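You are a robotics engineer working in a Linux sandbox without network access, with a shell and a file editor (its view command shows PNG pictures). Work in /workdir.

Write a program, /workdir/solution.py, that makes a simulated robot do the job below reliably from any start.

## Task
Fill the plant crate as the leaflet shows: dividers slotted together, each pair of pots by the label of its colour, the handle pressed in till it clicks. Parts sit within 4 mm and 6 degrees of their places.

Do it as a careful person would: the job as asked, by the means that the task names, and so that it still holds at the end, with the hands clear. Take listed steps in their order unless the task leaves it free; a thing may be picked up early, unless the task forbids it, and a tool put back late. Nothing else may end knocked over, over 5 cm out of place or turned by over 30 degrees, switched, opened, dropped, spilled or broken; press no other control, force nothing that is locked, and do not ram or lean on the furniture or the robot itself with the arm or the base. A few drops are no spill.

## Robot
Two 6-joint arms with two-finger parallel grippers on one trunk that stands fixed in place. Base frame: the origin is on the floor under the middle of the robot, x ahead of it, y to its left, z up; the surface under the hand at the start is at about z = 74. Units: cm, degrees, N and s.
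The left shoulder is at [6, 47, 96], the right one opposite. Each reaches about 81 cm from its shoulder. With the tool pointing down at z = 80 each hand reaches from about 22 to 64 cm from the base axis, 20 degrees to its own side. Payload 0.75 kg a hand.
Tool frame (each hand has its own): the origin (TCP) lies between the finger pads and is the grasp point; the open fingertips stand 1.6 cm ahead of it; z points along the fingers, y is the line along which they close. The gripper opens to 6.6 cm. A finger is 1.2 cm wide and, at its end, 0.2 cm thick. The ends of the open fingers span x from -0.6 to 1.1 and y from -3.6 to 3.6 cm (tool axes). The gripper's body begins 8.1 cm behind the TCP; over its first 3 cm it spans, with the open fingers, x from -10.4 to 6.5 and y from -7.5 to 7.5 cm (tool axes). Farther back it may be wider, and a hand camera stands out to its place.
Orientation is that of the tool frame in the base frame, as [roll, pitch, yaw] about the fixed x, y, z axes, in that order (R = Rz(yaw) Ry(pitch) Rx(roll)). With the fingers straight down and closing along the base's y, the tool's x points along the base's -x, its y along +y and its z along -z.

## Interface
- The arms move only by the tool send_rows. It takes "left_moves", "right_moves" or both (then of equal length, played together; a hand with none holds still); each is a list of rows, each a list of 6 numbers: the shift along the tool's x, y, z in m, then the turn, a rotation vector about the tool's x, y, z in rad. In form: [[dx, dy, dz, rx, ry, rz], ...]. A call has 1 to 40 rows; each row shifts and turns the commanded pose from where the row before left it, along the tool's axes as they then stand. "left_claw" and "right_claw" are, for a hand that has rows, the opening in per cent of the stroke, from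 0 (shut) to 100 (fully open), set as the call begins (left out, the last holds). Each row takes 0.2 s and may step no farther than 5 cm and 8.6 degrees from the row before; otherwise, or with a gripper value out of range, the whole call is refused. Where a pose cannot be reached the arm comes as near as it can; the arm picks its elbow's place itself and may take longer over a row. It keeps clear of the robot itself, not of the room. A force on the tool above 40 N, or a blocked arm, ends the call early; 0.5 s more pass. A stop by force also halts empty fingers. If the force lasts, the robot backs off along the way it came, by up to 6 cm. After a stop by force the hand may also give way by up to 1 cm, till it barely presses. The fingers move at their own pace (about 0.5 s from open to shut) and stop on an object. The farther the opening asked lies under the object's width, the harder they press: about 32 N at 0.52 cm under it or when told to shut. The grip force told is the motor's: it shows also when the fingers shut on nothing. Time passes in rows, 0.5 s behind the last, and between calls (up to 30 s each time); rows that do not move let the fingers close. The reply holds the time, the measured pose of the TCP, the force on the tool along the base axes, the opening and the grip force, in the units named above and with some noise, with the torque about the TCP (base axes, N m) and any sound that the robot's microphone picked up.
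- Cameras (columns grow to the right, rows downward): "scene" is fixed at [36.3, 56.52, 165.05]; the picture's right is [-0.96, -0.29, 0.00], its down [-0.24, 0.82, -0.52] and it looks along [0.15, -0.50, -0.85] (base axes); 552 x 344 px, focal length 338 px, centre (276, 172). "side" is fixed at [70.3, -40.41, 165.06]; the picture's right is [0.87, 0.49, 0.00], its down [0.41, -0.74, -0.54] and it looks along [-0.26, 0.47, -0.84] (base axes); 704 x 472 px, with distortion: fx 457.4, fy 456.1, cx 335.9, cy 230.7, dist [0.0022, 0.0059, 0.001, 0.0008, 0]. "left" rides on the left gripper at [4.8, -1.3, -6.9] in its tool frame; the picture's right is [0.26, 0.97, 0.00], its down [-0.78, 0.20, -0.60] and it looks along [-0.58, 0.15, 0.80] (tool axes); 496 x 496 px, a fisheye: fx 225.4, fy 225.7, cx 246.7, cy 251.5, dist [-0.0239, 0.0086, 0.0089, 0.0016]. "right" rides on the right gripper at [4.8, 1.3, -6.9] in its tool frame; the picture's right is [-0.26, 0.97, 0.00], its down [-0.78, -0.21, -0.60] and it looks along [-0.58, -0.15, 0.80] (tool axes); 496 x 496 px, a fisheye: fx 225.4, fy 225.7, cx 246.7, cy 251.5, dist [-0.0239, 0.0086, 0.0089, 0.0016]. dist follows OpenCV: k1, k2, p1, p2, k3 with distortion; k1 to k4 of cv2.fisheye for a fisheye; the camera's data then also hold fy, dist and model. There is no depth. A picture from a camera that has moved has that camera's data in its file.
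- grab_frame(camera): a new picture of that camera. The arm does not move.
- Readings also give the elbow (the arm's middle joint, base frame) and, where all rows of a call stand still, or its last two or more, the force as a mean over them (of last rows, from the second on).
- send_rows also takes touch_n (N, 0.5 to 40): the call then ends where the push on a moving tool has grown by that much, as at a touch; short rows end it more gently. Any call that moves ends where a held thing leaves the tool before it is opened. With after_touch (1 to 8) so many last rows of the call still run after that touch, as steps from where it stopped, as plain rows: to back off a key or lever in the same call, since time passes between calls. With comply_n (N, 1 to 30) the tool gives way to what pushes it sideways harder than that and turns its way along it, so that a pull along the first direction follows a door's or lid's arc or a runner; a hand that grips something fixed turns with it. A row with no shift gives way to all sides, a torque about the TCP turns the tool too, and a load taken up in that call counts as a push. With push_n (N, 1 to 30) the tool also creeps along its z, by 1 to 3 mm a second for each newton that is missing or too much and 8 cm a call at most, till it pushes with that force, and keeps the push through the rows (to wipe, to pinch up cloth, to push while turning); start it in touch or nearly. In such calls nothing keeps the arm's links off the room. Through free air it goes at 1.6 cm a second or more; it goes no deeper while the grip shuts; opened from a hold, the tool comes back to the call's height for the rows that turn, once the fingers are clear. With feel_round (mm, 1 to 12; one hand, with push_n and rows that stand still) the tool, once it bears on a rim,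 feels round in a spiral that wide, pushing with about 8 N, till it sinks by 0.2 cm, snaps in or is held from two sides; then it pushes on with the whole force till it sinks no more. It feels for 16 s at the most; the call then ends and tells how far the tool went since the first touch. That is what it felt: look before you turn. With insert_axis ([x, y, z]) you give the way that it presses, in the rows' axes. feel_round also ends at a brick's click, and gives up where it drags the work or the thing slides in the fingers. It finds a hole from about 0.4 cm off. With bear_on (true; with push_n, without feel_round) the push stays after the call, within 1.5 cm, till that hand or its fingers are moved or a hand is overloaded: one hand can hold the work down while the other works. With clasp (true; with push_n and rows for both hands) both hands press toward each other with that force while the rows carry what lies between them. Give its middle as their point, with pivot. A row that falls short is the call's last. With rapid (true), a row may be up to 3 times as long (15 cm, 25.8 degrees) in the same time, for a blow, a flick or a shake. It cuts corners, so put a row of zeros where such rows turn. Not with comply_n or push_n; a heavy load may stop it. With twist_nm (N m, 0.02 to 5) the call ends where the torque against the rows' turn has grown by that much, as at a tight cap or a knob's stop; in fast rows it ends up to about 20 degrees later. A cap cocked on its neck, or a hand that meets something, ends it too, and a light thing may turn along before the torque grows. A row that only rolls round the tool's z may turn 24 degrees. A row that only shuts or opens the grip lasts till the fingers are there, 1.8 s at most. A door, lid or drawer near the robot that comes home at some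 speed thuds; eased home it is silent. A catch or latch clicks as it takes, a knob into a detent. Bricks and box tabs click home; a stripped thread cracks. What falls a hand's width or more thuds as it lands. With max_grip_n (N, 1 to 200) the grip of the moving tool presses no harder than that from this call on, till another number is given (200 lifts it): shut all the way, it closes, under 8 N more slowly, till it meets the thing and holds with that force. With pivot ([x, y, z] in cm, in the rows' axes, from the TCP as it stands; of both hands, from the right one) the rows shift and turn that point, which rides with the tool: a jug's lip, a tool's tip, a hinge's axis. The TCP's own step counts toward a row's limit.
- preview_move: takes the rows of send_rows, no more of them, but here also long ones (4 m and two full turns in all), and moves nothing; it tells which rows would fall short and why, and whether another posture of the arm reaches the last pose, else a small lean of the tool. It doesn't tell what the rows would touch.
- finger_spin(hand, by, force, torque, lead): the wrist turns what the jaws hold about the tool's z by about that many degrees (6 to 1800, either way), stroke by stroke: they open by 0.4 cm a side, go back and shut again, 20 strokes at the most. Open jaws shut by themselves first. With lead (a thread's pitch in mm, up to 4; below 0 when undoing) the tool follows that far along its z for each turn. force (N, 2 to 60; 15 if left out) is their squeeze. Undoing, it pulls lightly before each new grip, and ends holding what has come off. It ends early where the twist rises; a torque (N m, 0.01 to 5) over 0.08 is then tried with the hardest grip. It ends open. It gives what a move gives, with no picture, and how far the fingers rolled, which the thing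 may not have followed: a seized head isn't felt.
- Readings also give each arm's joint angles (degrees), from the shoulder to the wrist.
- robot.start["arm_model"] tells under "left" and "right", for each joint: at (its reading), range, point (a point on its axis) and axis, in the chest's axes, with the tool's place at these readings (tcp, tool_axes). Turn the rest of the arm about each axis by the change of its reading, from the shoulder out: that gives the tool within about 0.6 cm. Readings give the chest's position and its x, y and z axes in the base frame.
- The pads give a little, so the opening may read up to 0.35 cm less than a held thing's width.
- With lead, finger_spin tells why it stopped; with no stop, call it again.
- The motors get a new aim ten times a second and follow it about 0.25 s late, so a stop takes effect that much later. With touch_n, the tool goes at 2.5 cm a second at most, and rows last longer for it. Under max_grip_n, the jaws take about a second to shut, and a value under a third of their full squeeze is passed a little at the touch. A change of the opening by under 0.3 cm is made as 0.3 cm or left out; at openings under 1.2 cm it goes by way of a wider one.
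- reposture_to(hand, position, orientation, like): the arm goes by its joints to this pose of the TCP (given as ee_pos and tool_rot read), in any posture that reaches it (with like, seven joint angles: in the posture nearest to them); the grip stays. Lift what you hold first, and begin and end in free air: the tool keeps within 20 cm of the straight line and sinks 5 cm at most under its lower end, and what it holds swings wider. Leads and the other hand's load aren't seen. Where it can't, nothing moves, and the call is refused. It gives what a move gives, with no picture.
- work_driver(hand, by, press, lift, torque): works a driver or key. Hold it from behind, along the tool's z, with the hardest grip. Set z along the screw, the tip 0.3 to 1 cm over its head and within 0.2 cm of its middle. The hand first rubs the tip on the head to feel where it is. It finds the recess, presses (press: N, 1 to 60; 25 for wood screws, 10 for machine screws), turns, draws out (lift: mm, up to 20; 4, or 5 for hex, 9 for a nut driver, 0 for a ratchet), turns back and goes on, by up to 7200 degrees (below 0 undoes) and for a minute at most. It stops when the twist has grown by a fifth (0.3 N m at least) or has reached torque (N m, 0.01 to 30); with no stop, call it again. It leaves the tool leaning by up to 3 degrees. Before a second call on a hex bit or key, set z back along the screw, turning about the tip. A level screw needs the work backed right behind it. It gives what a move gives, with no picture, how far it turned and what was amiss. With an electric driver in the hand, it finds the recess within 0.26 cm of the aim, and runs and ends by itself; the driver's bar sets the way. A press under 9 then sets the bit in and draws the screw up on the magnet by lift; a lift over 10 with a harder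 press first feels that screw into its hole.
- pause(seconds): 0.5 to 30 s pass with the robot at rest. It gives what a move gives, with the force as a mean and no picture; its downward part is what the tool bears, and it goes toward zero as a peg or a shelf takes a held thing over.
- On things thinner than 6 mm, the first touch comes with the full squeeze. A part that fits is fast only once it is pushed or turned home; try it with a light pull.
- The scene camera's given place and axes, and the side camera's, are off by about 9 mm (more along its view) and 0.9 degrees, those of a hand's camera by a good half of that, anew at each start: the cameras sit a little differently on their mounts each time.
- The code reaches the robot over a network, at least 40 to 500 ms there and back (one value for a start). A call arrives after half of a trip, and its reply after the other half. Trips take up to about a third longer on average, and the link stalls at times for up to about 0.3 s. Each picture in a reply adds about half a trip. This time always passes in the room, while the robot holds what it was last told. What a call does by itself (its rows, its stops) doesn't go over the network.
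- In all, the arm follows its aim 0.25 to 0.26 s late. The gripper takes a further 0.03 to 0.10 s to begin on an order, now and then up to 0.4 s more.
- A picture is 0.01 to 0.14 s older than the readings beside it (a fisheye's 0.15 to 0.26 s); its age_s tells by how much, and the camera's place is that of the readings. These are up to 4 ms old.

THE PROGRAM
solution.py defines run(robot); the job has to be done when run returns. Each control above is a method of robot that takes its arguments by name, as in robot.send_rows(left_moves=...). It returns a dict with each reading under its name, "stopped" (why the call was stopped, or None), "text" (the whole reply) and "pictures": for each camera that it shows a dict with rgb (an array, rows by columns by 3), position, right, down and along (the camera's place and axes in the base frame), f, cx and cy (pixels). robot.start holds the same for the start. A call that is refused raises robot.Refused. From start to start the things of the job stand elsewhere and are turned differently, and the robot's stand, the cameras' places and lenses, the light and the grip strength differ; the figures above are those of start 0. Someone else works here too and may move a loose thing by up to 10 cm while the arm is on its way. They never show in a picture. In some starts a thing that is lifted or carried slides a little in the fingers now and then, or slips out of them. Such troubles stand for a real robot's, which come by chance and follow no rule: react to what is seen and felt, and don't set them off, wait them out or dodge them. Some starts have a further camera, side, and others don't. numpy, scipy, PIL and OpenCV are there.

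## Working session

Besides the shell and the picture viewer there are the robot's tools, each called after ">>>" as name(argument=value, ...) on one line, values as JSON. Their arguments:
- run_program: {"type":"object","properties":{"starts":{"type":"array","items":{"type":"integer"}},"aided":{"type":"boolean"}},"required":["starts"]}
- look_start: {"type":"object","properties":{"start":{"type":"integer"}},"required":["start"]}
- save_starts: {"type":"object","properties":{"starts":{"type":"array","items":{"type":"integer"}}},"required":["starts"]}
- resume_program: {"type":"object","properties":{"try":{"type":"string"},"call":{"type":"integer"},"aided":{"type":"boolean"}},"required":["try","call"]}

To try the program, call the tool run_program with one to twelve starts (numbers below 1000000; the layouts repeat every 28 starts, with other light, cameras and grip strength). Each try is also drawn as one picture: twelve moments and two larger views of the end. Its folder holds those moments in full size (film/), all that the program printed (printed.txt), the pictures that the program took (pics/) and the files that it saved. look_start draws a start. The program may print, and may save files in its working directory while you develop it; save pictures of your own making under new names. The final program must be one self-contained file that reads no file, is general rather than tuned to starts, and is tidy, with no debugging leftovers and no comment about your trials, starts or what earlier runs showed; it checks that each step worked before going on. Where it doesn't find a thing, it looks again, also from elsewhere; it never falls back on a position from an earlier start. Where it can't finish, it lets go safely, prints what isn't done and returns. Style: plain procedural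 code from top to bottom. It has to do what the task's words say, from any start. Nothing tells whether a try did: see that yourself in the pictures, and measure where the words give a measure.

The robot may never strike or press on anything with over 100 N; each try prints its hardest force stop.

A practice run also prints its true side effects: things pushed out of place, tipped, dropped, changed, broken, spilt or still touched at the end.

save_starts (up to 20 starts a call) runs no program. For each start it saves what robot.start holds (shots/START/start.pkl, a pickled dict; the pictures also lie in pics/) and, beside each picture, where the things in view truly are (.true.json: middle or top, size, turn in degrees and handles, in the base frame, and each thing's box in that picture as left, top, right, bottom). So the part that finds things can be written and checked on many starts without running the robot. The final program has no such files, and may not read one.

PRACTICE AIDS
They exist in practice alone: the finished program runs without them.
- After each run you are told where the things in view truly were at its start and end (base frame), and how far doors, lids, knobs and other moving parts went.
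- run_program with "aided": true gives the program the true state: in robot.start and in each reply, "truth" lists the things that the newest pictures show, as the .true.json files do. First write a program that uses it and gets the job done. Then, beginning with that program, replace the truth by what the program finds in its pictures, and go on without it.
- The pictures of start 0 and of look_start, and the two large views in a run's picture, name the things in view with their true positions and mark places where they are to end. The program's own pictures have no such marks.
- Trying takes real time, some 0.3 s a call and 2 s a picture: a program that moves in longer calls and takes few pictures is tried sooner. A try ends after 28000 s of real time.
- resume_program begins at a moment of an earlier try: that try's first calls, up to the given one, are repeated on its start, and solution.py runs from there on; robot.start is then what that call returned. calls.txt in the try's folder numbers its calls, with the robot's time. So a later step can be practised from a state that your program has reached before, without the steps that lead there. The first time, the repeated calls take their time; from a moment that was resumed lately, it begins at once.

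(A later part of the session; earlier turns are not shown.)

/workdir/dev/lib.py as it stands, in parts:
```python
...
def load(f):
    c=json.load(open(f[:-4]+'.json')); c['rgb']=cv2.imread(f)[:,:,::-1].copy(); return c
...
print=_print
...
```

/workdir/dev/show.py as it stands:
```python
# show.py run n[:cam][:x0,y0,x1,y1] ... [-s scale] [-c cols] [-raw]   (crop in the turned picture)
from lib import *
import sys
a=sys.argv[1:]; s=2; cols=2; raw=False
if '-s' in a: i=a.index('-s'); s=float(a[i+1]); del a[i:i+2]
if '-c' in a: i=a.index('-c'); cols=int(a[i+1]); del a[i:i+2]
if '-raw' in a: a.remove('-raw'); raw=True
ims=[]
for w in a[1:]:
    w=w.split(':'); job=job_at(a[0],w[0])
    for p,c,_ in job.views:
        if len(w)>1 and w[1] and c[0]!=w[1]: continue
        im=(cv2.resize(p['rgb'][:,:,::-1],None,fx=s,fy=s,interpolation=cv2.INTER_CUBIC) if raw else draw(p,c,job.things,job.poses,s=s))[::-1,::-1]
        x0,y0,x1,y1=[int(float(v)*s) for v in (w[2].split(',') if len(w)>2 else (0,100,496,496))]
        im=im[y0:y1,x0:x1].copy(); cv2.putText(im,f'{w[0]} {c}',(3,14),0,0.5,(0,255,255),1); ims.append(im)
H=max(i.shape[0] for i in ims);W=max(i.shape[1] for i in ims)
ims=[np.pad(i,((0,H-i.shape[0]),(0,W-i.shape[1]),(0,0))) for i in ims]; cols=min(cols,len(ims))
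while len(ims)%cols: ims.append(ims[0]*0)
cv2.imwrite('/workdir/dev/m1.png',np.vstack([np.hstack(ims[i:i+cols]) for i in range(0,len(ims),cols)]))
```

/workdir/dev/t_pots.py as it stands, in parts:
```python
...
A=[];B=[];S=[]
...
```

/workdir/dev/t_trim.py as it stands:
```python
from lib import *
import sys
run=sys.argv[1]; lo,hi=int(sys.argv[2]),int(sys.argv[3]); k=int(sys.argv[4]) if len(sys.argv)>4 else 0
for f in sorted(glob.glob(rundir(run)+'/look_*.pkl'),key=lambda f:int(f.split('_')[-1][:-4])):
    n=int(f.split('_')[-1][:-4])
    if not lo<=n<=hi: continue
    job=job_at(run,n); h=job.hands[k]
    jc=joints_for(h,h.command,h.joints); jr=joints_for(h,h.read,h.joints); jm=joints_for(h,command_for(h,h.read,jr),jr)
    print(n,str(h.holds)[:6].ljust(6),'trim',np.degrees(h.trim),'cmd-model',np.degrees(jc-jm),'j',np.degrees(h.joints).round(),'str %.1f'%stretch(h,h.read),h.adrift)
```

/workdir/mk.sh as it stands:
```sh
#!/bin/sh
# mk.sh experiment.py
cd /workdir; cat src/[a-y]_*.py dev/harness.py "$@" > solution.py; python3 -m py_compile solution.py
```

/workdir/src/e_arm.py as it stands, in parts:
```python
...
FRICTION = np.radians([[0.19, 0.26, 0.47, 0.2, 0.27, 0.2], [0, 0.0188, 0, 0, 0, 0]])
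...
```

```bash
cd /workdir; grep -v TRUTH runs/049_start67/log.txt | cut -c1-150; grep TRUTH runs/049_start67/log.txt | tail -1; cd dev; python3 t_trim.py 049_67 300 360; python3 show.py 049_67 312:l:0,0,496,496 312:r:0,0,496,496 -s 1.5
```

```text
  look 304 l:board 172/221 l:handl 170/221
   grasp miss [-0.94 -0.31 -1.44 -0.16  0.09  0.12]
   gap 1.6
  look 308 l:board 56/67 l:handl 59/72
  look 313 l:board 112/157 l:crate 196/202 l:handl 72/91 r:board 118/159 r:crate 92/120 r:handl 115/143
checkpoint 313
  look 319 l:board 119/157 l:crate 188/196 l:handl 74/90 r:board 119/159 r:crate 93/116 r:handl 123/143
   hover [1.01 1.84 8.38 2.73 1.85 7.14]
  look 324 l:board 108/155 l:crate 183/185 l:handl 75/90 r:board 118/159 r:crate 98/118 r:handl 115/143
   hover [ 0.35 -0.13  4.94 -0.03 -0.13  5.31]
  look 327 l:board 104/154 l:crate 167/173 l:handl 59/78 r:board 116/160 r:crate 91/115 r:handl 107/134
   entered [ 0.59  0.82 -7.58  1.94  0.83 -6.97]
  look 330 l:board 103/153 l:crate 135/156 l:handl 48/72 r:board 117/160 r:crate 86/116 r:handl 106/127
  look 334 l:board 157/204 l:crate 197/220 l:handl 173/228 r:board 120/160 r:crate 90/115 r:handl 114/145
handle seated [ 1.35  0.06  1.18 -0.11 -0.65  0.03]
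STEP 16 handle checkpoint 334
  look 337 l:board 85/93 l:crate 247/258 l:handl 58/71 r:board 121/160 r:crate 90/114 r:handl 125/145
  KEY 343 heard snap
   press 12 [-1.    1.6  -1.3   0.01 -0.1   0.01] [15.7, -18.4, 17.3] 1.2
  look 347 l:board 106/132 l:crate 275/289 l:handl 62/98 r:board 122/161 r:crate 89/114 r:handl 115/143
handle pressed [ 1.67 -0.11  0.2  -0.05 -0.68 -0.04] snap
STEP 17 pressing the handle home checkpoint 347
   TRUTH [3.3 0. ] est [ 1.16 -0.25] true [0.73 0.57] | [-3.3  6.6] est [ 1.25 -0.21] true [1.08 0.32] | [-3.3 -6.6] est [ 0.65 -0.81] true [ 0.79 -0.06] | [ 3.3 -6.6] est [ 0.07 -1.21] true [0.09 0.47] | [-3.3  0. ] est [ 0.22 -1.77] true [ 0.25 -0.76] | [3.3 6.6] est [ 0.91 -0.41] true [0.39 0.85]
304 None   trim [ 0.02 -0.13 -0.61  0.32  0.3  -0.05] cmd-model [-0.1   0.26 -0.11  0.27  0.02 -0.31] j [ 30.  29.  80. -25.  49. -52.] str 50.1 0
308 handle trim [-0.04 -0.06 -0.62  0.39  0.24 -0.05] cmd-model [ 0.09 -0.07  0.12 -0.33 -0.06  0.18] j [ 29.  36.  77. -25.  44. -52.] str 50.8 0
313 handle trim [-0.1  -0.05 -0.63  0.36  0.24 -0.09] cmd-model [-0.07 -0.06  0.17 -0.07 -0.14  0.05] j [ 60.  42.  54. -30.  79. -18.] str 56.4 0
319 handle trim [-0.1  -0.06 -0.62  0.35  0.26 -0.12] cmd-model [ 0.14 -0.04  0.23 -0.04 -0.31  0.03] j [ 59.  43.  54. -28.  78. -18.] str 56.4 0
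324 handle trim [-0.12 -0.01 -0.69  0.35  0.35 -0.12] cmd-model [-0.    0.02 -0.22 -0.1   0.18 -0.06] j [ 59.  43.  55. -28.  77. -18.] str 56.2 0
327 handle trim [-0.12 -0.01 -0.69  0.35  0.35 -0.12] cmd-model [ 0.04  0.16  0.52 -0.17 -0.59  0.16] j [ 59.  43.  56. -28.  76. -17.] str 55.9 0
330 handle trim [-0.12 -0.01 -0.69  0.35  0.35 -0.12] cmd-model [-0.03  0.52 -0.26  0.48  0.17 -0.54] j [ 59.  44.  58. -28.  74. -16.] str 55.6 0
334 None   trim [-0.12  0.1  -0.69  0.33  0.33 -0.12] cmd-model [ 0.03  0.23 -0.11 -0.1  -0.07  0.03] j [ 61.  41.  56. -27.  79. -17.] str 56.0 0
337 None   trim [-0.12  0.24 -0.69  0.28  0.49 -0.13] cmd-model [ 0.05  0.16 -0.96 -0.13  0.43  0.07] j [ 51.  50.  34.  -0.  91. -31.] str 59.4 0
347 None   trim [-0.12  0.5  -0.69  0.28  0.6  -0.13] cmd-model [ 0.03  0.08 -0.21 -0.   -0.08  0.23] j [ 51.  51.  29.  -0.  95. -31.] str 59.9 0Traceback (most recent call last):
  File "/workdir/dev/show.py", line 10, in <module>
    w=w.split(':'); job=job_at(a[0],w[0])
                        ~~~~~~^^^^^^^^^^^
  File "/workdir/dev/lib.py", line 26, in job_at
    def job_at(run,n): return thaw(SimpleNamespace(start=None,Refused=None),f'{rundir(run)}/look_{int(n):03d}.pkl')
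                              ~~~~^^^^^^^^^^^^^^^^^^^^^^^^^^^^^^^^^^^^^^^^^^^^^^^^^^^^^^^^^^^^^^^^^^^^^^^^^^^^^^^^^
  File "harness", line 43, in thaw
FileNotFoundError: [Errno 2] No such file or directory: '/workdir/runs/049_start67/look_312.pkl'
```

```bash
cd /workdir; ./mk.sh
```

```text
(no output)
```

>>> run_program(starts=[38,88,87,95,106,109,100,103], aided=true)

```text
start 38: the program ran to its end; ended at 516 s after 305 calls; force stops 0; side effects: none; picture: runs/050_start38/film.png
truly, at the start (base frame, cm): short divider middle [49.5, 28.3, 76.8], turned -90.0 degrees; short divider middle [53.5, 28.3, 76.8], turned -90.0 degrees; long divider middle [57.5, 28.3, 76.8], turned -90.0 degrees; potted purple pup middle [66.0, -35.9, 78.3], turned 150.0 degrees; potted purple pup middle [40.0, -8.3, 78.3], turned 111.0 degrees; purple label middle [41.5, 20.8, 79.8], turned -90.0 degrees; potted green pup middle [48.0, -17.5, 78.3], turned -80.0 degrees; potted green pup middle [55.2, -31.3, 78.3], turned -29.0 degrees; green label middle [41.5, 35.8, 79.8], turned -90.0 degrees; potted yellow pup middle [37.8, -34.1, 78.3], turned -82.0 degrees; potted yellow pup middle [36.8, -24.7, 78.3], turned -27.0 degrees; yellow label middle [41.5, 28.3, 79.8], turned -90.0 degrees; crate handle middle [65.3, 28.3, 82.4], turned -90.0 degrees; blue potting board middle [52.5, -0.2, 76.1], turned -90.0 degrees; plant crate middle [57.0, -0.2, 77.1], turned -90.0 degrees
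truly, at the end (base frame, cm): short divider middle [44.1, -1.0, 77.1], turned 13.0 degrees; short divider middle [42.6, 5.4, 77.1], turned 13.0 degrees; long divider middle [43.4, 2.1, 77.1], turned -77.0 degrees; potted purple pup middle [44.9, 9.3, 78.9], turned -165.0 degrees; potted purple pup middle [38.6, 7.9, 78.9], turned 121.0 degrees; purple label middle [48.7, 10.2, 80.1], turned -77.0 degrees; potted green pup middle [46.5, 2.9, 78.9], turned -64.0 degrees; potted green pup middle [40.1, 1.4, 78.9], turned 9.0 degrees; green label middle [50.1, 3.8, 80.1], turned -77.0 degrees; potted yellow pup middle [48.0, -3.4, 78.9], turned -58.0 degrees; potted yellow pup middle [41.6, -5.0, 78.9], turned -13.0 degrees; yellow label middle [51.5, -2.7, 80.1], turned -77.0 degrees; crate handle middle [43.3, 2.2, 83.6], turned -77.0 degrees; plant crate middle [43.3, 2.2, 77.1], turned -77.0 degrees; blue potting board middle [52.5, -0.2, 76.1], turned -90.0 degrees

start 88: the program ran to its end; ended at 525 s after 340 calls; force stops 0; side effects: none; picture: runs/050_start88/film.png
truly, at the start (base frame, cm): short divider middle [49.5, 23.3, 76.8], turned -90.0 degrees; short divider middle [53.5, 23.3, 76.8], turned -90.0 degrees; long divider middle [57.5, 23.3, 76.8], turned -90.0 degrees; potted purple pup middle [66.6, -37.1, 78.3], turned 29.0 degrees; potted purple pup middle [52.2, -47.4, 78.3], turned 117.0 degrees; purple label middle [41.5, 15.8, 79.8], turned -90.0 degrees; potted green pup middle [45.2, -31.4, 78.3], turned 143.0 degrees; potted green pup middle [57.4, -39.9, 78.3], turned -84.0 degrees; green label middle [41.5, 30.8, 79.8], turned -90.0 degrees; potted yellow pup middle [43.0, -16.2, 78.3], turned -81.0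 degrees; potted yellow pup middle [45.0, -44.7, 78.3], turned -83.0 degrees; yellow label middle [41.5, 23.3, 79.8], turned -90.0 degrees; crate handle middle [65.3, 23.3, 82.4], turned -90.0 degrees; blue potting board middle [52.5, -5.2, 76.1], turned -90.0 degrees; plant crate middle [57.0, -5.2, 77.1], turned -90.0 degrees
truly, at the end (base frame, cm): short divider middle [43.6, -4.9, 77.1], turned 12.0 degrees; short divider middle [42.3, 1.6, 77.1], turned 12.0 degrees; long divider middle [42.9, -1.7, 77.1], turned -78.0 degrees; potted purple pup middle [44.7, 5.5, 78.9], turned 76.0 degrees; potted purple pup middle [38.5, 4.1, 78.9], turned -180.0 degrees; purple label middle [48.4, 6.2, 80.1], turned -78.0 degrees; potted green pup middle [46.1, -1.0, 78.9], turned 171.0 degrees; potted green pup middle [39.6, -2.4, 78.9], turned -39.0 degrees; green label middle [49.7, -0.2, 80.1], turned -78.0 degrees; potted yellow pup middle [47.5, -7.5, 78.9], turned -75.0 degrees; potted yellow pup middle [41.1, -8.6, 78.9], turned -38.0 degrees; yellow label middle [51.0, -6.7, 80.1], turned -78.0 degrees; crate handle middle [42.9, -1.7, 83.6], turned -78.0 degrees; plant crate middle [42.9, -1.7, 77.1], turned -78.0 degrees; blue potting board middle [52.5, -5.2, 76.1], turned -90.0 degrees

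start 87: the program ran to its end; ended at 541 s after 351 calls; force stops 0; side effects: none; picture: runs/050_start87/film.png
truly, at the start (base frame, cm): short divider middle [49.5, 28.3, 76.8], turned -90.0 degrees; short divider middle [53.5, 28.3, 76.8], turned -90.0 degrees; long divider middle [57.5, 28.3, 76.8], turned -90.0 degrees; potted purple pup middle [56.5, -28.7, 78.3], turned -90.0 degrees; potted purple pup middle [62.9, -42.1, 78.3], turned -112.0 degrees; purple label middle [41.5, 20.8, 79.8], turned -90.0 degrees; potted green pup middle [51.1, -38.3, 78.3], turned -12.0 degrees; potted green pup middle [64.3, -29.1, 78.3], turned -67.0 degrees; green label middle [41.5, 35.8, 79.8], turned -90.0 degrees; potted yellow pup middle [41.5, -32.5, 78.3], turned 58.0 degrees; potted yellow pup middle [40.2, -20.9, 78.3], turned -131.0 degrees; yellow label middle [41.5, 28.3, 79.8], turned -90.0 degrees; crate handle middle [65.3, 28.3, 82.4], turned -90.0 degrees; blue potting board middle [52.5, -0.2, 76.1], turned -90.0 degrees; plant crate middle [57.0, -0.2, 77.1], turned -90.0 degrees
truly, at the end (base frame, cm): short divider middle [43.4, -0.5, 77.1], turned 12.0 degrees; short divider middle [42.0, 5.9, 77.1], turned 12.0 degrees; long divider middle [42.8, 2.6, 77.1], turned -78.0 degrees; potted purple pup middle [44.5, 9.7, 78.9], turned -58.0 degrees; potted purple pup middle [38.2, 8.5, 78.9], turned -57.0 degrees; purple label middle [48.1, 10.6, 80.1], turned -78.0 degrees; potted green pup middle [39.5, 2.1, 78.9], turned 34.0 degrees; potted green pup middle [45.9, 3.3, 78.9], turned -31.0 degrees; green label middle [49.5, 4.2, 80.1], turned -78.0 degrees; potted yellow pup middle [40.8, -4.5, 78.9], turned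 87.0 degrees; potted yellow pup middle [47.4, -3.0, 78.9], turned -122.0 degrees; yellow label middle [50.9, -2.2, 80.1], turned -78.0 degrees; crate handle middle [42.7, 2.7, 83.6], turned -78.0 degrees; plant crate middle [42.7, 2.7, 77.1], turned -78.0 degrees; blue potting board middle [52.5, -0.2, 76.1], turned -90.0 degrees

start 95: the program ran to its end; ended at 510 s after 326 calls; force stops 0; side effects: none; picture: runs/050_start95/film.png
truly, at the start (base frame, cm): short divider middle [44.5, 23.3, 76.8], turned -90.0 degrees; short divider middle [48.5, 23.3, 76.8], turned -90.0 degrees; long divider middle [52.5, 23.3, 76.8], turned -90.0 degrees; potted purple pup middle [55.8, -40.9, 78.3], turned 98.0 degrees; potted purple pup middle [33.5, -34.1, 78.3], turned 124.0 degrees; purple label middle [36.5, 15.8, 79.8], turned -90.0 degrees; potted green pup middle [33.3, -5.5, 78.3], turned 134.0 degrees; potted green pup middle [62.3, -33.9, 78.3], turned 50.0 degrees; green label middle [36.5, 30.8, 79.8], turned -90.0 degrees; potted yellow pup middle [36.9, -17.7, 78.3], turned -46.0 degrees; potted yellow pup middle [55.2, -23.2, 78.3], turned -108.0 degrees; yellow label middle [36.5, 23.3, 79.8], turned -90.0 degrees; crate handle middle [60.3, 23.3, 82.4], turned -90.0 degrees; blue potting board middle [47.5, -5.2, 76.1], turned -90.0 degrees; plant crate middle [52.0, -5.2, 77.1], turned -90.0 degrees
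truly, at the end (base frame, cm): short divider middle [43.1, -1.1, 77.1], turned 13.0 degrees; short divider middle [41.6, 5.4, 77.1], turned 13.0 degrees; long divider middle [42.3, 2.2, 77.1], turned -77.0 degrees; potted purple pup middle [37.7, 7.9, 78.9], turned 150.0 degrees; potted purple pup middle [44.0, 9.2, 78.9], turned 109.0 degrees; purple label middle [47.7, 10.1, 80.1], turned -77.0 degrees; potted green pup middle [45.5, 2.8, 78.9], turned 133.0 degrees; potted green pup middle [39.2, 1.4, 78.9], turned 97.0 degrees; green label middle [49.1, 3.7, 80.1], turned -77.0 degrees; potted yellow pup middle [47.0, -3.6, 78.9], turned -41.0 degrees; potted yellow pup middle [40.6, -5.1, 78.9], turned -83.0 degrees; yellow label middle [50.6, -2.8, 80.1], turned -77.0 degrees; crate handle middle [42.4, 2.1, 83.6], turned -77.0 degrees; plant crate middle [42.4, 2.1, 77.1], turned -77.0 degrees; blue potting board middle [47.5, -5.2, 76.1], turned -90.0 degrees; crate leaflet middle [82.1, -3.4, 87.3], turned -79.0 degrees

start 106: the program ran to its end; ended at 502 s after 321 calls; force stops 0; side effects: none; picture: runs/050_start106/film.png
truly, at the start (base frame, cm): short divider middle [49.5, 33.3, 76.8], turned -90.0 degrees; short divider middle [53.5, 33.3, 76.8], turned -90.0 degrees; long divider middle [57.5, 33.3, 76.8], turned -90.0 degrees; potted purple pup middle [65.3, -20.6, 78.3], turned -167.0 degrees; potted purple pup middle [61.3, -35.6, 78.3], turned -92.0 degrees; purple label middle [41.5, 25.8, 79.8], turned -90.0 degrees; potted green pup middle [50.4, -14.7, 78.3], turned 134.0 degrees; potted green pup middle [64.9, -28.5, 78.3], turned 49.0 degrees; green label middle [41.5, 40.8, 79.8], turned -90.0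 degrees; potted yellow pup middle [42.8, -30.9, 78.3], turned -170.0 degrees; potted yellow pup middle [38.2, -22.7, 78.3], turned -28.0 degrees; yellow label middle [41.5, 33.3, 79.8], turned -90.0 degrees; crate handle middle [65.3, 33.3, 82.4], turned -90.0 degrees; blue potting board middle [52.5, 4.8, 76.1], turned -90.0 degrees; plant crate middle [57.0, 4.8, 77.1], turned -90.0 degrees
truly, at the end (base frame, cm): short divider middle [43.3, -0.3, 77.1], turned 13.0 degrees; short divider middle [41.9, 6.2, 77.1], turned 13.0 degrees; long divider middle [42.6, 3.0, 77.1], turned -78.0 degrees; potted purple pup middle [44.3, 10.1, 78.9], turned -120.0 degrees; potted purple pup middle [38.0, 8.9, 78.9], turned -43.0 degrees; purple label middle [47.9, 10.9, 80.1], turned -78.0 degrees; potted green pup middle [45.8, 3.7, 78.9], turned 150.0 degrees; potted green pup middle [39.4, 2.2, 78.9], turned 85.0 degrees; green label middle [49.4, 4.5, 80.1], turned -77.0 degrees; potted yellow pup middle [40.8, -4.2, 78.9], turned -143.0 degrees; potted yellow pup middle [47.2, -2.7, 78.9], turned -18.0 degrees; yellow label middle [50.8, -2.0, 80.1], turned -78.0 degrees; crate handle middle [42.6, 2.9, 83.6], turned -78.0 degrees; plant crate middle [42.6, 2.9, 77.1], turned -77.0 degrees; blue potting board middle [52.5, 4.8, 76.1], turned -90.0 degrees

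start 109: the program ran to its end; ended at 513 s after 328 calls; force stops 0; side effects: none; picture: runs/050_start109/film.png
truly, at the start (base frame, cm): short divider middle [44.5, 23.3, 76.8], turned -90.0 degrees; short divider middle [48.5, 23.3, 76.8], turned -90.0 degrees; long divider middle [52.5, 23.3, 76.8], turned -90.0 degrees; potted purple pup middle [56.7, -34.6, 78.3], turned 13.0 degrees; potted purple pup middle [40.3, -47.9, 78.3], turned -75.0 degrees; purple label middle [36.5, 15.8, 79.8], turned -90.0 degrees; potted green pup middle [31.8, -40.8, 78.3], turned -39.0 degrees; potted green pup middle [59.8, -43.1, 78.3], turned 123.0 degrees; green label middle [36.5, 30.8, 79.8], turned -90.0 degrees; potted yellow pup middle [46.8, -46.8, 78.3], turned 174.0 degrees; potted yellow pup middle [55.5, -23.9, 78.3], turned 51.0 degrees; yellow label middle [36.5, 23.3, 79.8], turned -90.0 degrees; crate handle middle [60.3, 23.3, 82.4], turned -90.0 degrees; blue potting board middle [47.5, -5.2, 76.1], turned -90.0 degrees; plant crate middle [52.0, -5.2, 77.1], turned -90.0 degrees
truly, at the end (base frame, cm): short divider middle [43.1, -1.0, 77.1], turned 13.0 degrees; short divider middle [41.6, 5.5, 77.1], turned 12.0 degrees; long divider middle [42.3, 2.2, 77.1], turned -77.0 degrees; potted purple pup middle [37.8, 8.1, 78.9], turned 59.0 degrees; potted purple pup middle [44.1, 9.5, 78.9], turned -17.0 degrees; purple label middle [47.7, 10.2, 80.1], turned -77.0 degrees; potted green pup middle [39.1, 1.6, 78.9], turned 4.0 degrees; potted green pup middle [45.5, 2.9, 78.9], turned 171.0 degrees; green label middle [49.1, 3.8, 80.1], turned -77.0 degrees; potted yellow pup middle [47.1, -3.4, 78.9], turned -139.0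 degrees; potted yellow pup middle [40.7, -4.9, 78.9], turned 78.0 degrees; yellow label middle [50.6, -2.6, 80.1], turned -78.0 degrees; crate handle middle [42.3, 2.3, 83.6], turned -78.0 degrees; plant crate middle [42.3, 2.3, 77.1], turned -77.0 degrees; blue potting board middle [47.5, -5.2, 76.1], turned -90.0 degrees

start 100: the program ran to its end; ended at 702 s after 352 calls; force stops 0; side effects: none; picture: runs/050_start100/film.png
truly, at the start (base frame, cm): short divider middle [44.5, 38.3, 76.8], turned -90.0 degrees; short divider middle [48.5, 38.3, 76.8], turned -90.0 degrees; long divider middle [52.5, 38.3, 76.8], turned -90.0 degrees; potted purple pup middle [48.7, -15.5, 78.3], turned 34.0 degrees; potted purple pup middle [44.0, -31.7, 78.3], turned 94.0 degrees; purple label middle [36.5, 30.8, 79.8], turned -90.0 degrees; potted green pup middle [32.5, -30.0, 78.3], turned 55.0 degrees; potted green pup middle [58.4, -19.4, 78.3], turned -14.0 degrees; green label middle [36.5, 45.8, 79.8], turned -90.0 degrees; potted yellow pup middle [33.7, 13.7, 78.3], turned -60.0 degrees; potted yellow pup middle [39.1, -18.4, 78.3], turned -79.0 degrees; yellow label middle [36.5, 38.3, 79.8], turned -90.0 degrees; crate handle middle [60.3, 38.3, 82.4], turned -90.0 degrees; blue potting board middle [47.5, 9.8, 76.1], turned -90.0 degrees; plant crate middle [52.0, 9.8, 77.1], turned -90.0 degrees
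truly, at the end (base frame, cm): short divider middle [38.2, -0.7, 77.1], turned 1.0 degrees; short divider middle [38.1, 5.9, 77.1], turned 0.0 degrees; long divider middle [38.2, 2.6, 77.1], turned -90.0 degrees; potted purple pup middle [34.7, 9.2, 78.9], turned 8.0 degrees; potted purple pup middle [41.4, 9.3, 78.9], turned 129.0 degrees; purple label middle [45.0, 9.2, 80.1], turned -90.0 degrees; potted green pup middle [41.3, 2.5, 78.9], turned 78.0 degrees; potted green pup middle [34.7, 2.6, 78.9], turned 17.0 degrees; green label middle [45.3, 2.7, 80.1], turned -90.0 degrees; potted yellow pup middle [41.5, -3.9, 78.9], turned -76.0 degrees; potted yellow pup middle [35.1, -4.1, 78.9], turned -64.0 degrees; yellow label middle [45.2, -3.9, 80.1], turned -89.0 degrees; crate handle middle [38.2, 2.6, 83.6], turned -90.0 degrees; plant crate middle [38.2, 2.6, 77.1], turned -89.0 degrees; blue potting board middle [47.5, 9.8, 76.1], turned -90.0 degrees

start 103: the program ran to its end; ended at 583 s after 306 calls; force stops 0; side effects: none; picture: runs/050_start103/film.png
truly, at the start (base frame, cm): short divider middle [39.5, 23.3, 76.8], turned -90.0 degrees; short divider middle [43.5, 23.3, 76.8], turned -90.0 degrees; long divider middle [47.5, 23.3, 76.8], turned -90.0 degrees; potted purple pup middle [52.9, -35.4, 78.3], turned -95.0 degrees; potted purple pup middle [29.0, -39.4, 78.3], turned -154.0 degrees; purple label middle [31.5, 15.8, 79.8], turned -90.0 degrees; potted green pup middle [30.7, -26.8, 78.3], turned 116.0 degrees; potted green pup middle [53.1, -41.8, 78.3], turned -2.0 degrees; green label middle [31.5, 30.8, 79.8], turned -90.0 degrees; potted yellow pup middle [38.3, -41.3, 78.3], turned 4.0 degrees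; potted yellow pup middle [47.2, -46.6, 78.3], turned 91.0 degrees; yellow label middle [31.5, 23.3, 79.8], turned -90.0 degrees; crate handle middle [55.3, 23.3, 82.4], turned -90.0 degrees; blue potting board middle [42.5, -5.2, 76.1], turned -90.0 degrees; plant crate middle [47.0, -5.2, 77.1], turned -90.0 degrees
truly, at the end (base frame, cm): short divider middle [36.8, -1.8, 77.1], turned 0.0 degrees; short divider middle [36.9, 4.8, 77.1], turned -1.0 degrees; long divider middle [36.8, 1.5, 77.1], turned -91.0 degrees; potted purple pup middle [33.7, 8.2, 78.9], turned -75.0 degrees; potted purple pup middle [40.2, 8.0, 78.9], turned 155.0 degrees; purple label middle [43.9, 8.1, 80.1], turned -91.0 degrees; potted green pup middle [33.6, 1.5, 78.9], turned 146.0 degrees; potted green pup middle [40.2, 1.4, 78.9], turned 47.0 degrees; green label middle [43.8, 1.5, 80.1], turned -91.0 degrees; potted yellow pup middle [40.2, -5.0, 78.9], turned 45.0 degrees; potted yellow pup middle [33.5, -5.0, 78.9], turned 147.0 degrees; yellow label middle [43.9, -5.1, 80.1], turned -91.0 degrees; crate handle middle [36.9, 1.5, 83.6], turned -91.0 degrees; plant crate middle [36.9, 1.5, 77.1], turned -91.0 degrees; blue potting board middle [42.5, -5.2, 76.1], turned -90.0 degrees; crate leaflet middle [75.5, -3.1, 87.3], turned -87.0 degrees
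```

```bash
cd /workdir; head -c 300 runs/050_start100/printed.txt; for d in runs/050*; do echo "== $(basename $d) hovers $(sed -n '/^STEP 15/,$p' $d/log.txt | grep -c hover) ent $(sed -n '/^STEP 15/,$p' $d/log.txt | grep -c entered) all-ent $(grep -c entered $d/log.txt)"; grep -E "TROUBLE|ASTRAY|STOP|CRATE|Stopped|moved" $d/log.txt | grep -v "Trying" | cut -c1-130 | head -8; done; cd dev; python3 t_pots.py 050 | tail -12; cat > t_str.py <<'EOF'
from lib import *
import sys
def strokes(d):
    out=[]
    with open(d+'/strokes.pkl','rb') as f:
        while True:
            try: out.append(pickle.load(f))
            except EOFError: return out
ALL={os.path.basename(d):strokes(d) for d in sorted(glob.glob('/workdir/runs/'+(sys.argv[1] if len(sys.argv)>1 else '050')+'*'))}
if __name__=='__main__':
  for d,S in ALL.items():
    for hand in ('left','right'):
        s=[x for x in S if x['hand']==hand and x['stretch']<57.5 and not x['adrift']]
        lag=np.array([np.linalg.lstsq(x['J'],x['short'],rcond=1e-3)[0]+x['trim'] for x in s]); st=np.array([x['strain'] for x in s]); lv=np.array([x['levers'] for x in s])
        fr=FRICTION[0]+FRICTION[1]*lv; a=[];b=[];r0=[];r1=[]
        for j in range(6):
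            m=np.abs(st[:,j])==1; A=np.c_[np.ones(m.sum()),(st*fr)[m,j]]; c=np.linalg.lstsq(A,lag[m,j],rcond=None)[0]
            a.append(c[0]*57.3); b.append(c[1]); r0.append(lag[m,j].std()*57.3); r1.append((lag[m,j]-A@c).std()*57.3)
        print(d[4:].ljust(9),hand[0],len(s),'off',np.array(a),'fr',np.array(b),'sd',np.array(r0)[:3],np.array(r1)[:3])
EOF
python3 t_str.py
```

```text
== 050_start100 hovers 1 ent 1 all-ent 7
TROUBLE 110 the pot 2 is not where it was
  STOP 134 stopped in row 6 (right hand): the held thing left the tool; the commanded pose is now the measured one
TROUBLE 134 the pot 2 slipped out of the fingers
   ASTRAY right [ 2.68  2.87  6.15  0.6  -0.61 -0.06] False
TROUBLE 211 a pot stands off the middle of its cell
== 050_start103 hovers 3 ent 2 all-ent 8
TROUBLE 140 the pot 1 is not where it was
== 050_start106 hovers 2 ent 1 all-ent 7
== 050_start109 hovers 1 ent 1 all-ent 8
   ASTRAY right [-3.41  2.4   2.02  0.38 -0.17  0.33] False
== 050_start38 hovers 1 ent 1 all-ent 7
== 050_start87 hovers 2 ent 1 all-ent 8
   ASTRAY right [ 1.37 -0.37 -0.92 -0.02 -0.03 -0.19] False
TROUBLE 143 a pot stands off the middle of its cell
   ASTRAY right [ 0.59 -0.57  3.8   0.22 -0.36  0.01] False
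   ASTRAY right [ 1.19  1.44  2.15  0.12 -0.28  0.15] False
== 050_start88 hovers 1 ent 1 all-ent 7
   ASTRAY right [ 1.38  0.79 12.31  0.84 -0.57 -0.2 ] True
   CRATE? 53 158 [ 0.21  0.45  0.    0.    0.   -0.91]
   CRATE? 44 147 [ 0.43 -0.    0.   -0.   -0.    2.27]
   CRATE? 33 120 [-0.08 -0.19  0.    0.   -0.    0.03]
TROUBLE 156 a pot stands off the middle of its cell
   ASTRAY right [ 0.29  1.91  9.79  0.89 -0.66 -0.15] True
== 050_start95 hovers 1 ent 1 all-ent 8
   ASTRAY right [ 0.52  1.66  2.08  0.37 -0.36 -0.12] False
start100 [ 0.5 -0.3] [-1.5  0.3] [0.5 0.3] [-2.   0.8] [-2.  -1.7] [-0.5  0.8] max 2.6
start103 [2.7 0.9] [ 1.7 -0.8] [ 0.  -0.1] [-0.7  0.2] [-0.7 -0.1] [ 1.  -1.8] max 2.8
start106 [1.8 1.3] [ 0.  -0.9] [-0.2 -0.1] [0.2 0.4] [0.1 0.6] [-0.4  0.4] max 2.3
start109 [1.3 1.4] [-0.4 -0.8] [1.3 1.1] [ 2.5 -0.1] [0.8 1.4] [0.4 0.8] max 2.5
_start38 [ 0.  -0.9] [ 0.4 -0.4] [ 0.7 -0.3] [-2.2 -1.1] [ 1.5 -0. ] [ 0.8 -0.6] max 2.5
_start87 [-1.9 -1. ] [-0.   0.2] [-1.4 -0.5] [-0.5  0.9] [0.2 0.7] [-0.4 -0.5] max 2.2
_start88 [-0.4 -0.4] [-1.5  0.8] [1.6 0.5] [-0.6 -0.7] [-0.1  0.8] [0.7 2.1] max 2.2
_start95 [0.6 0.6] [-1.2  0.1] [-0.6 -0.6] [-0.2 -0.4] [0.2 0.1] [-1.  -0.4] max 1.2
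after release 51 est [-0.39 -0.33] [1.03 1.22] true [-0.17 -0.23] [1.32 1.39] est-true [-0.22 -0.1 ] [0.63 0.47]
at check 48 est [-0.22 -0.15] [0.9  0.66] true [0.02 0.06] [1.14 0.82] est-true [-0.24 -0.21] [0.62 0.48]
seat axes: over [-0.24  0.14] [1.26 0.65] seated [-0.39 -0.33] [1.03 1.22] diff [1.34 1.29]
start100  l 46 off [ 0.09 -0.65  0.57  0.04 -0.38 -0.05] fr [-0.28  0.08 -0.34  0.51 -0.22  0.97] sd [0.14 0.32 0.47] [0.13 0.31 0.46]
start100  r 44 off [-0.01 -0.56 -0.47  0.17  0.03 -0.3 ] fr [-0.59  0.02 -0.04 -1.16  0.22 -1.66] sd [0.15 0.19 0.41] [0.12 0.19 0.41]
start103  l 44 off [ 0.   -0.39 -0.11  0.03  0.09 -0.08] fr [-0.22 -0.07 -0.21 -0.05 -0.12 -0.04] sd [0.1  0.19 0.23] [0.09 0.17 0.22]
start103  r 37 off [ 0.15 -0.39  0.05  0.04  0.04  0.16] fr [-0.54 -0.08 -0.33 -0.03  0.02  0.16] sd [0.12 0.17 0.18] [0.1  0.15 0.14]
start106  l 46 off [ 0.02 -0.42  0.08  0.16  0.03 -0.1 ] fr [-0.11 -0.09 -0.13  0.02  0.26  0.37] sd [0.1  0.21 0.3 ] [0.1  0.19 0.29]
start106  r 26 off [-0.03 -0.3  -0.41 -0.01  0.38 -0.01] fr [-0.2  -0.09 -0.3  -0.21  0.31 -0.54] sd [0.12 0.27 0.47] [0.11 0.26 0.45]
start109  l 42 off [-0.04 -0.34 -0.19  0.17  0.28 -0.21] fr [-0.23 -0.13 -0.19 -0.24  0.04 -0.1 ] sd [0.11 0.24 0.34] [0.1  0.18 0.33]
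start109  r 37 off [ 0.25 -0.36  0.1   0.07 -0.2  -0.01] fr [-0.35 -0.01 -0.13 -0.18  0.09 -0.46] sd [0.14 0.21 0.28] [0.13 0.21 0.28]
start38   l 36 off [-0.07 -0.46  0.04  0.18  0.08 -0.16] fr [-0.16  0.02 -0.34  0.22 -0.02 -0.05] sd [0.12 0.21 0.3 ] [0.12 0.21 0.28]
start38   r 33 off [ 0.03 -0.32 -0.13  0.11  0.09  0.03] fr [-0.25 -0.02 -0.33 -0.1   0.36 -0.64] sd [0.08 0.14 0.29] [0.07 0.14 0.24]
start87   l 43 off [ 0.02 -0.22 -0.45  0.16  0.3  -0.09] fr [ 0.04 -0.08  0.08 -0.05  0.34 -0.18] sd [0.11 0.23 0.32] [0.11 0.21 0.32]
start87   r 36 off [ 0.11 -0.32 -0.11  0.22  0.05  0.07] fr [-0.26 -0.06 -0.07 -0.03  0.13 -0.04] sd [0.09 0.25 0.4 ] [0.08 0.23 0.4 ]
start88   l 37 off [-0.03 -0.28 -0.11  0.11  0.1  -0.1 ] fr [-0.19 -0.12 -0.44  0.19 -0.11  0.21] sd [0.12 0.23 0.34] [0.11 0.17 0.3 ]
start88   r 39 off [-0.15 -0.47 -0.5   0.05 -0.2  -0.26] fr [-0.58  0.05 -0.11  1.3  -0.12  0.16] sd [0.14 0.47 0.35] [0.12 0.47 0.35]
start95   l 35 off [-0.11 -0.3  -0.04  0.16 -0.07 -0.24] fr [-0.21  0.01 -0.42  0.37 -0.25  0.58] sd [0.1  0.18 0.29] [0.09 0.18 0.25]
start95   r 39 off [-0.02 -0.22 -0.03  0.11 -0.27 -0.04] fr [-0.24 -0.02 -0.29  0.46 -0.26  0.42] sd [0.11 0.17 0.23] [0.1  0.17 0.2 ]
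```

```bash
cd /workdir/dev; grep -n -B4 -A12 "ASTRAY.*True" ../runs/050_start88/log.txt | grep -v TRUTH | cut -c1-120 | head -60; cat > t_str2.py <<'EOF'
__name__='x'; import sys; a=sys.argv[1:]; sys.argv=sys.argv[:1]+[a[0].split('_')[0]]; exec(open('t_str.py').read())
S=ALL[a[0].replace('_','_start')]
for x in S:
    if int(a[1])<=x['n']<=int(a[2]) and x['hand'][0]==a[3]:
        print(x['n'],x['who'][:18].ljust(18),str(x['holds'])[:4],'%.1f'%x['stretch'],'st',x['strain'][[0,1,2,4]].round(1),'short',(x['short']*MM).round(1),'trim',np.degrees(x['trim'][[1,2,4]]),np.degrees(x['joints'][[1,2,4]]).round())
EOF
python3 t_str2.py 050_88 108 200 r
```

```text
82-  look 111 r:board 30/30 r:pot 65/73
83-   grasp miss [ 0.95  0.51  2.01 -0.   -0.37 -0.11]
84-   gap 4.44
85-  look 114 r:board 23/24 r:pot 50/69
86:   ASTRAY right [ 1.38  0.79 12.31  0.84 -0.57 -0.2 ] True
87-  look 117 r:board 104/136 r:crate 140/145 r:pot 53/69
88-  look 122 r:board 103/138 r:crate 124/128 r:pot 45/69
89-   pot over [ 1.96  1.18 11.03]
90-  look 127 r:board 100/142 r:crate 120/126 r:pot 45/69
91-   pot over [ 1.03  0.29 11.43]
92-  look 131 r:board 168/236 r:crate 187/196 r:pot 50/74
93-pot 5 seated [-0.14 -0.24  0.06  0.01 -0.01 -0.32]
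94-STEP 6 purple pot checkpoint 131
96-  look 133 r:board 17/17 r:pot 68/73
97-   grasp miss [ 0.54  1.6   2.08  0.57 -0.16 -0.13]
98-   gap 4.42
--
113-TROUBLE 156 a pot stands off the middle of its cell
114-checkpoint 156
116-Trying again: a pot stands off the middle of its cell.
117:   ASTRAY right [ 0.29  1.91  9.79  0.89 -0.66 -0.15] True
118-  look 159 r:board 145/223 r:crate 224/231 r:pot 53/71
119-   grasp miss [-1.45 -0.02 -1.41 -0.21  0.22  0.06]
120-   gap 4.44
121-  look 162 r:board 147/195 r:crate 143/155 r:pot 34/65
122-  look 164 r:board 153/202 r:crate 141/149 r:pot 51/65
123-  look 168 r:board 140/195 r:crate 130/144 r:pot 38/65
124-   pot over [-1.23  0.16  5.15]
125-  look 172 r:board 188/229 r:crate 231/236 r:pot 53/73
126-pot 3 seated [ 1.14  0.28  0.12 -0.01  0.03 -0.1 ]
127-STEP 7 purple pot checkpoint 172
129-  look 174 r:board 44/46 r:crate 17/17 r:pot 70/74
110 travel<take        None 53.2 st [-1.  1.  1. -1.] short [ 2.8  1.1  4.6  0.2 -0.6  0.1] trim [-0.3  -0.04 -0.03] [44. 68. 47.]
112 move<take          None 54.8 st [-0.3  1.  -1.  -1. ] short [-1.  -0.5 -2.   0.   0.4  0.1] trim [-0.36 -0.2  -0.03] [51. 62. 47.]
115 travel<plant_pot   pot  60.4 st [ 0.9  1.  -1.   1. ] short [ 5.3  2.8 14.9  0.9 -0.8 -0.4] trim [-0.29 -0.22  0.05] [70.  2. 88.]
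116 travel<plant_pot   pot  60.2 st [-1.  1. -1.  1.] short [ 1.4  0.8 12.3  0.8 -0.6 -0.2] trim [-0.45 -0.06 -0.11] [67. 23. 70.]
118 move<plant_pot     pot  60.4 st [-1.  1. -1. -1.] short [-1.7 -0.6 -9.  -0.6  0.5  0.2] trim [-0.61  0.11 -0.27] [70. 20. 69.]
119 move<plant_pot     pot  60.4 st [ 0.7  0.  -1.   1. ] short [ -0.2  -2.8 -12.8  -0.8   0.6   0.1] trim [-0.45 -0.06 -0.11] [70. 20. 69.]
120 move<plant_pot     pot  60.4 st [-1.  0. -1.  1.] short [-0.1  0.1 -8.3 -0.5  0.3  0.2] trim [-0.45 -0.22 -0.03] [70. 20. 69.]
121 move<plant_pot     pot  60.4 st [ 0.3  1.  -1.   1. ] short [ 0.7 -0.8 -9.6 -0.7  0.5  0.2] trim [-0.45 -0.38  0.13] [70. 20. 69.]
123 move<plant_pot     pot  60.4 st [-1.  1. -1.  1.] short [-0.2  0.4 -5.7 -0.4  0.2  0.1] trim [-0.29 -0.54  0.29] [70. 20. 69.]
124 move<plant_pot     pot  60.4 st [ 0.7  1.  -1.   1. ] short [-0.1 -0.2 -8.4 -0.3  0.2  0.1] trim [-0.13 -0.69  0.45] [70. 20. 69.]
125 move<plant_pot     pot  60.4 st [ 0.   0.  -1.  -0.4] short [ 0.6  0.5 -4.7 -0.2  0.1  0.1] trim [ 0.03 -0.69  0.45] [70. 20. 69.]
126 move<plant_pot     pot  60.4 st [-0.2  1.  -1.   1. ] short [-1.  -1.4 -9.  -0.5  0.3  0.2] trim [ 0.03 -0.69  0.45] [70. 20. 69.]
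130 let_go<leave_in    None 58.9 st [-0.3 -1.   1.  -1. ] short [-0.4 -0.6 -9.1 -0.6  0.3  0.1] trim [ 0.05 -0.53  0.28] [58. 38. 64.]
132 travel<take        None 43.4 st [-1.  1.  1. -1.] short [-0.7 -1.2 -2.8 -0.5  0.4  0. ] trim [ 0.21 -0.64  0.3 ] [ 25. 100.  47.]
134 move<take          None 43.8 st [-0.4  1.  -1.  -1. ] short [-0.5 -1.7 -2.  -0.6  0.1  0.2] trim [ 0.36 -0.67  0.36] [31. 99. 43.]
139 move<plant_pot     pot  59.3 st [-1.  1.  1. -1.] short [-4.1 -3.9 -7.5 -0.6  0.7 -0.1] trim [ 0.44 -0.66  0.31] [65. 35. 75.]
140 move<plant_pot     pot  59.3 st [ 0.8 -1.   1.  -1. ] short [-2.2 -2.7 -7.1 -0.9  0.9 -0.2] trim [ 0.44 -0.66  0.31] [65. 35. 75.]
141 move<plant_pot     pot  59.3 st [-0.6  1.  -1.   1. ] short [-0.1 -0.3 -0.1 -0.3 -0.2  0.3] trim [ 0.44 -0.66  0.31] [65. 35. 75.]
143 move<plant_pot     pot  60.1 st [ 1.  1. -1.  1.] short [ 2.3  3.2  3.9  0.8 -0.4 -0.2] trim [ 0.45 -0.66  0.35] [69. 25. 80.]
144 move<plant_pot     pot  60.1 st [-0.8  1.  -1.   1. ] short [ 2.1  2.8  4.   0.8 -0.5 -0.2] trim [ 0.61 -0.69  0.51] [69. 25. 80.]
145 move<plant_pot     pot  60.1 st [-0.3 -0.6 -1.  -1. ] short [ 2.   2.8  4.9  0.4 -0.3 -0.2] trim [ 0.6  -0.69  0.43] [69. 25. 80.]
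146 move<plant_pot     pot  60.1 st [-0.2  1.  -1.   1. ] short [ 1.9  2.6  5.   0.7 -0.4 -0.1] trim [ 0.6  -0.69  0.59] [69. 25. 80.]
148 move<plant_pot     pot  59.8 st [-1. -1.  1. -1.] short [ 5.7  0.3  5.   0.7 -0.8 -0.2] trim [ 0.59 -0.69  0.61] [67. 29. 78.]
149 move<plant_pot     pot  59.8 st [-1.  -1.   0.1 -1. ] short [ 4.4  0.3  5.4  0.4 -0.5 -0.5] trim [ 0.44 -0.69  0.45] [67. 29. 78.]
150 move<plant_pot     pot  59.8 st [-1. -1. -1.  1.] short [ 1.5  2.1  2.2  0.7 -0.5 -0.3] trim [ 0.43 -0.69  0.56] [67. 29. 78.]
151 move<plant_pot     pot  59.8 st [ 0.3 -1.   1.  -1. ] short [ 1.3  1.8  2.3  0.7 -0.4 -0.3] trim [ 0.33 -0.61  0.4 ] [67. 29. 78.]
155 let_go<leave_in    None 59.0 st [ 0.2 -1.   1.   1. ] short [ 3.5  6.3 20.7  2.  -1.5 -0.3] trim [ 0.17 -0.45  0.24] [59. 37. 78.]
157 travel<take        None 57.1 st [ 1.  1.  1. -1.] short [ 4.8  7.3 27.6  2.7 -1.7 -0.1] trim [ 0.01 -0.61  0.16] [51. 50. 72.]
158 travel<take        None 57.1 st [-0.1 -1.  -1.  -1. ] short [ 0.3  1.9  9.8  0.9 -0.7 -0.1] trim [-0.15 -0.69  0.11] [51. 50. 72.]
160 move<take          None 57.2 st [ 0.8  1.  -1.  -1. ] short [ 1.4  0.   1.3  0.2 -0.2 -0. ] trim [-0.31 -0.55 -0.  ] [56. 50. 67.]
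163 travel<plant_pot   pot  57.9 st [ 1.  1.  1. -1.] short [ 1.  -0.3  4.7  0.4 -0.2 -0.1] trim [-0.36 -0.53 -0.07] [55. 46. 72.]
165 move<plant_pot     pot  57.5 st [-1.  1.  1. -1.] short [ 0.7  2.4  2.2  0.4 -0.1  0.1] trim [-0.53 -0.38 -0.15] [57. 48. 68.]
166 move<plant_pot     pot  57.5 st [ 0.3  1.  -1.   0.5] short [ 1.1  1.4  2.3  0.3 -0.1  0.1] trim [-0.48 -0.54 -0.12] [57. 48. 68.]
167 move<plant_pot     pot  57.5 st [-0.6  0.3 -1.   0.7] short [ 0.1 -0.3 -1.1  0.1 -0.   0.1] trim [-0.48 -0.69 -0.12] [57. 48. 68.]
171 let_go<leave_in    None 57.1 st [ 0.8 -1.   1.   1. ] short [ 1.4  0.3 -0.5  0.1 -0.1  0. ] trim [-0.48 -0.53 -0.12] [51. 50. 70.]
173 travel<take        None 40.0 st [-1.  1.  1. -1.] short [-0.6  2.6 -1.2  0.9  0.3 -0.2] trim [-0.4  -0.65 -0.12] [ 19. 109.  45.]
175 move<take          None 40.1 st [ 0.9  1.  -1.  -1. ] short [-1.4  0.9 -0.4  0.5  0.2 -0.2] trim [-0.34 -0.64 -0.21] [ 26. 108.  39.]
178 travel<plant_pot   pot  59.1 st [ 1.  1.  1. -1.] short [ 1.6  0.9  4.2  0.3 -0.3 -0.2] trim [-0.37 -0.55 -0.29] [59. 37. 78.]
180 move<plant_pot     pot  58.9 st [ 1.  1.  1. -1.] short [ 1.2  0.6  1.8  0.4  0.1 -0.1] trim [-0.41 -0.69 -0.21] [61. 39. 74.]
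181 move<plant_pot     pot  58.9 st [-1.  -0.2 -1.   0.2] short [-0.6  1.   2.   0.   0.   0. ] trim [-0.41 -0.69 -0.19] [61. 39. 74.]
182 move<plant_pot     pot  58.9 st [ 1.   0.2 -1.   1. ] short [ 0.6  1.   2.6  0.2 -0.2 -0.3] trim [-0.41 -0.69 -0.19] [61. 39. 74.]
183 move<plant_pot     pot  58.9 st [ 0.4 -1.  -1.   0.6] short [-0.1  0.7 -0.1  0.   0.  -0.3] trim [-0.41 -0.69 -0.16] [61. 39. 74.]
187 let_go<leave_in    None 58.3 st [-0.7 -1.   1.   1. ] short [-0.5 -0.5  0.3 -0.   0.1 -0.1] trim [-0.34 -0.69 -0.16] [55. 43. 75.]
189 travel<take        None 49.5 st [-1.  1.  1. -1.] short [ 0.5  3.8 -0.4  0.7  0.1  0.1] trim [-0.39 -0.61 -0.15] [35. 82. 56.]
191 move<take          None 49.8 st [ 0.9  1.  -1.  -1. ] short [ 1.7  2.  -0.6  0.8  0.  -0.1] trim [-0.3  -0.69 -0.09] [40. 81. 52.]
194 travel<plant_pot   pot  54.2 st [ 1.  1.  1. -1.] short [ 1.2 -0.4  4.4  0.2 -0.4 -0.1] trim [-0.18 -0.69 -0.06] [44. 64. 66.]
196 move<plant_pot     pot  53.5 st [-1.  1.  1. -1.] short [ 1.6 -0.8  3.   0.1 -0.2 -0.1] trim [-0.35 -0.61 -0.1 ] [47. 67. 60.]
197 move<plant_pot     pot  53.5 st [-1.  -1.   0.   0.8] short [ 0.1  0.4 -0.2  0.  -0.1 -0.2] trim [-0.46 -0.6  -0.05] [47. 67. 60.]
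```

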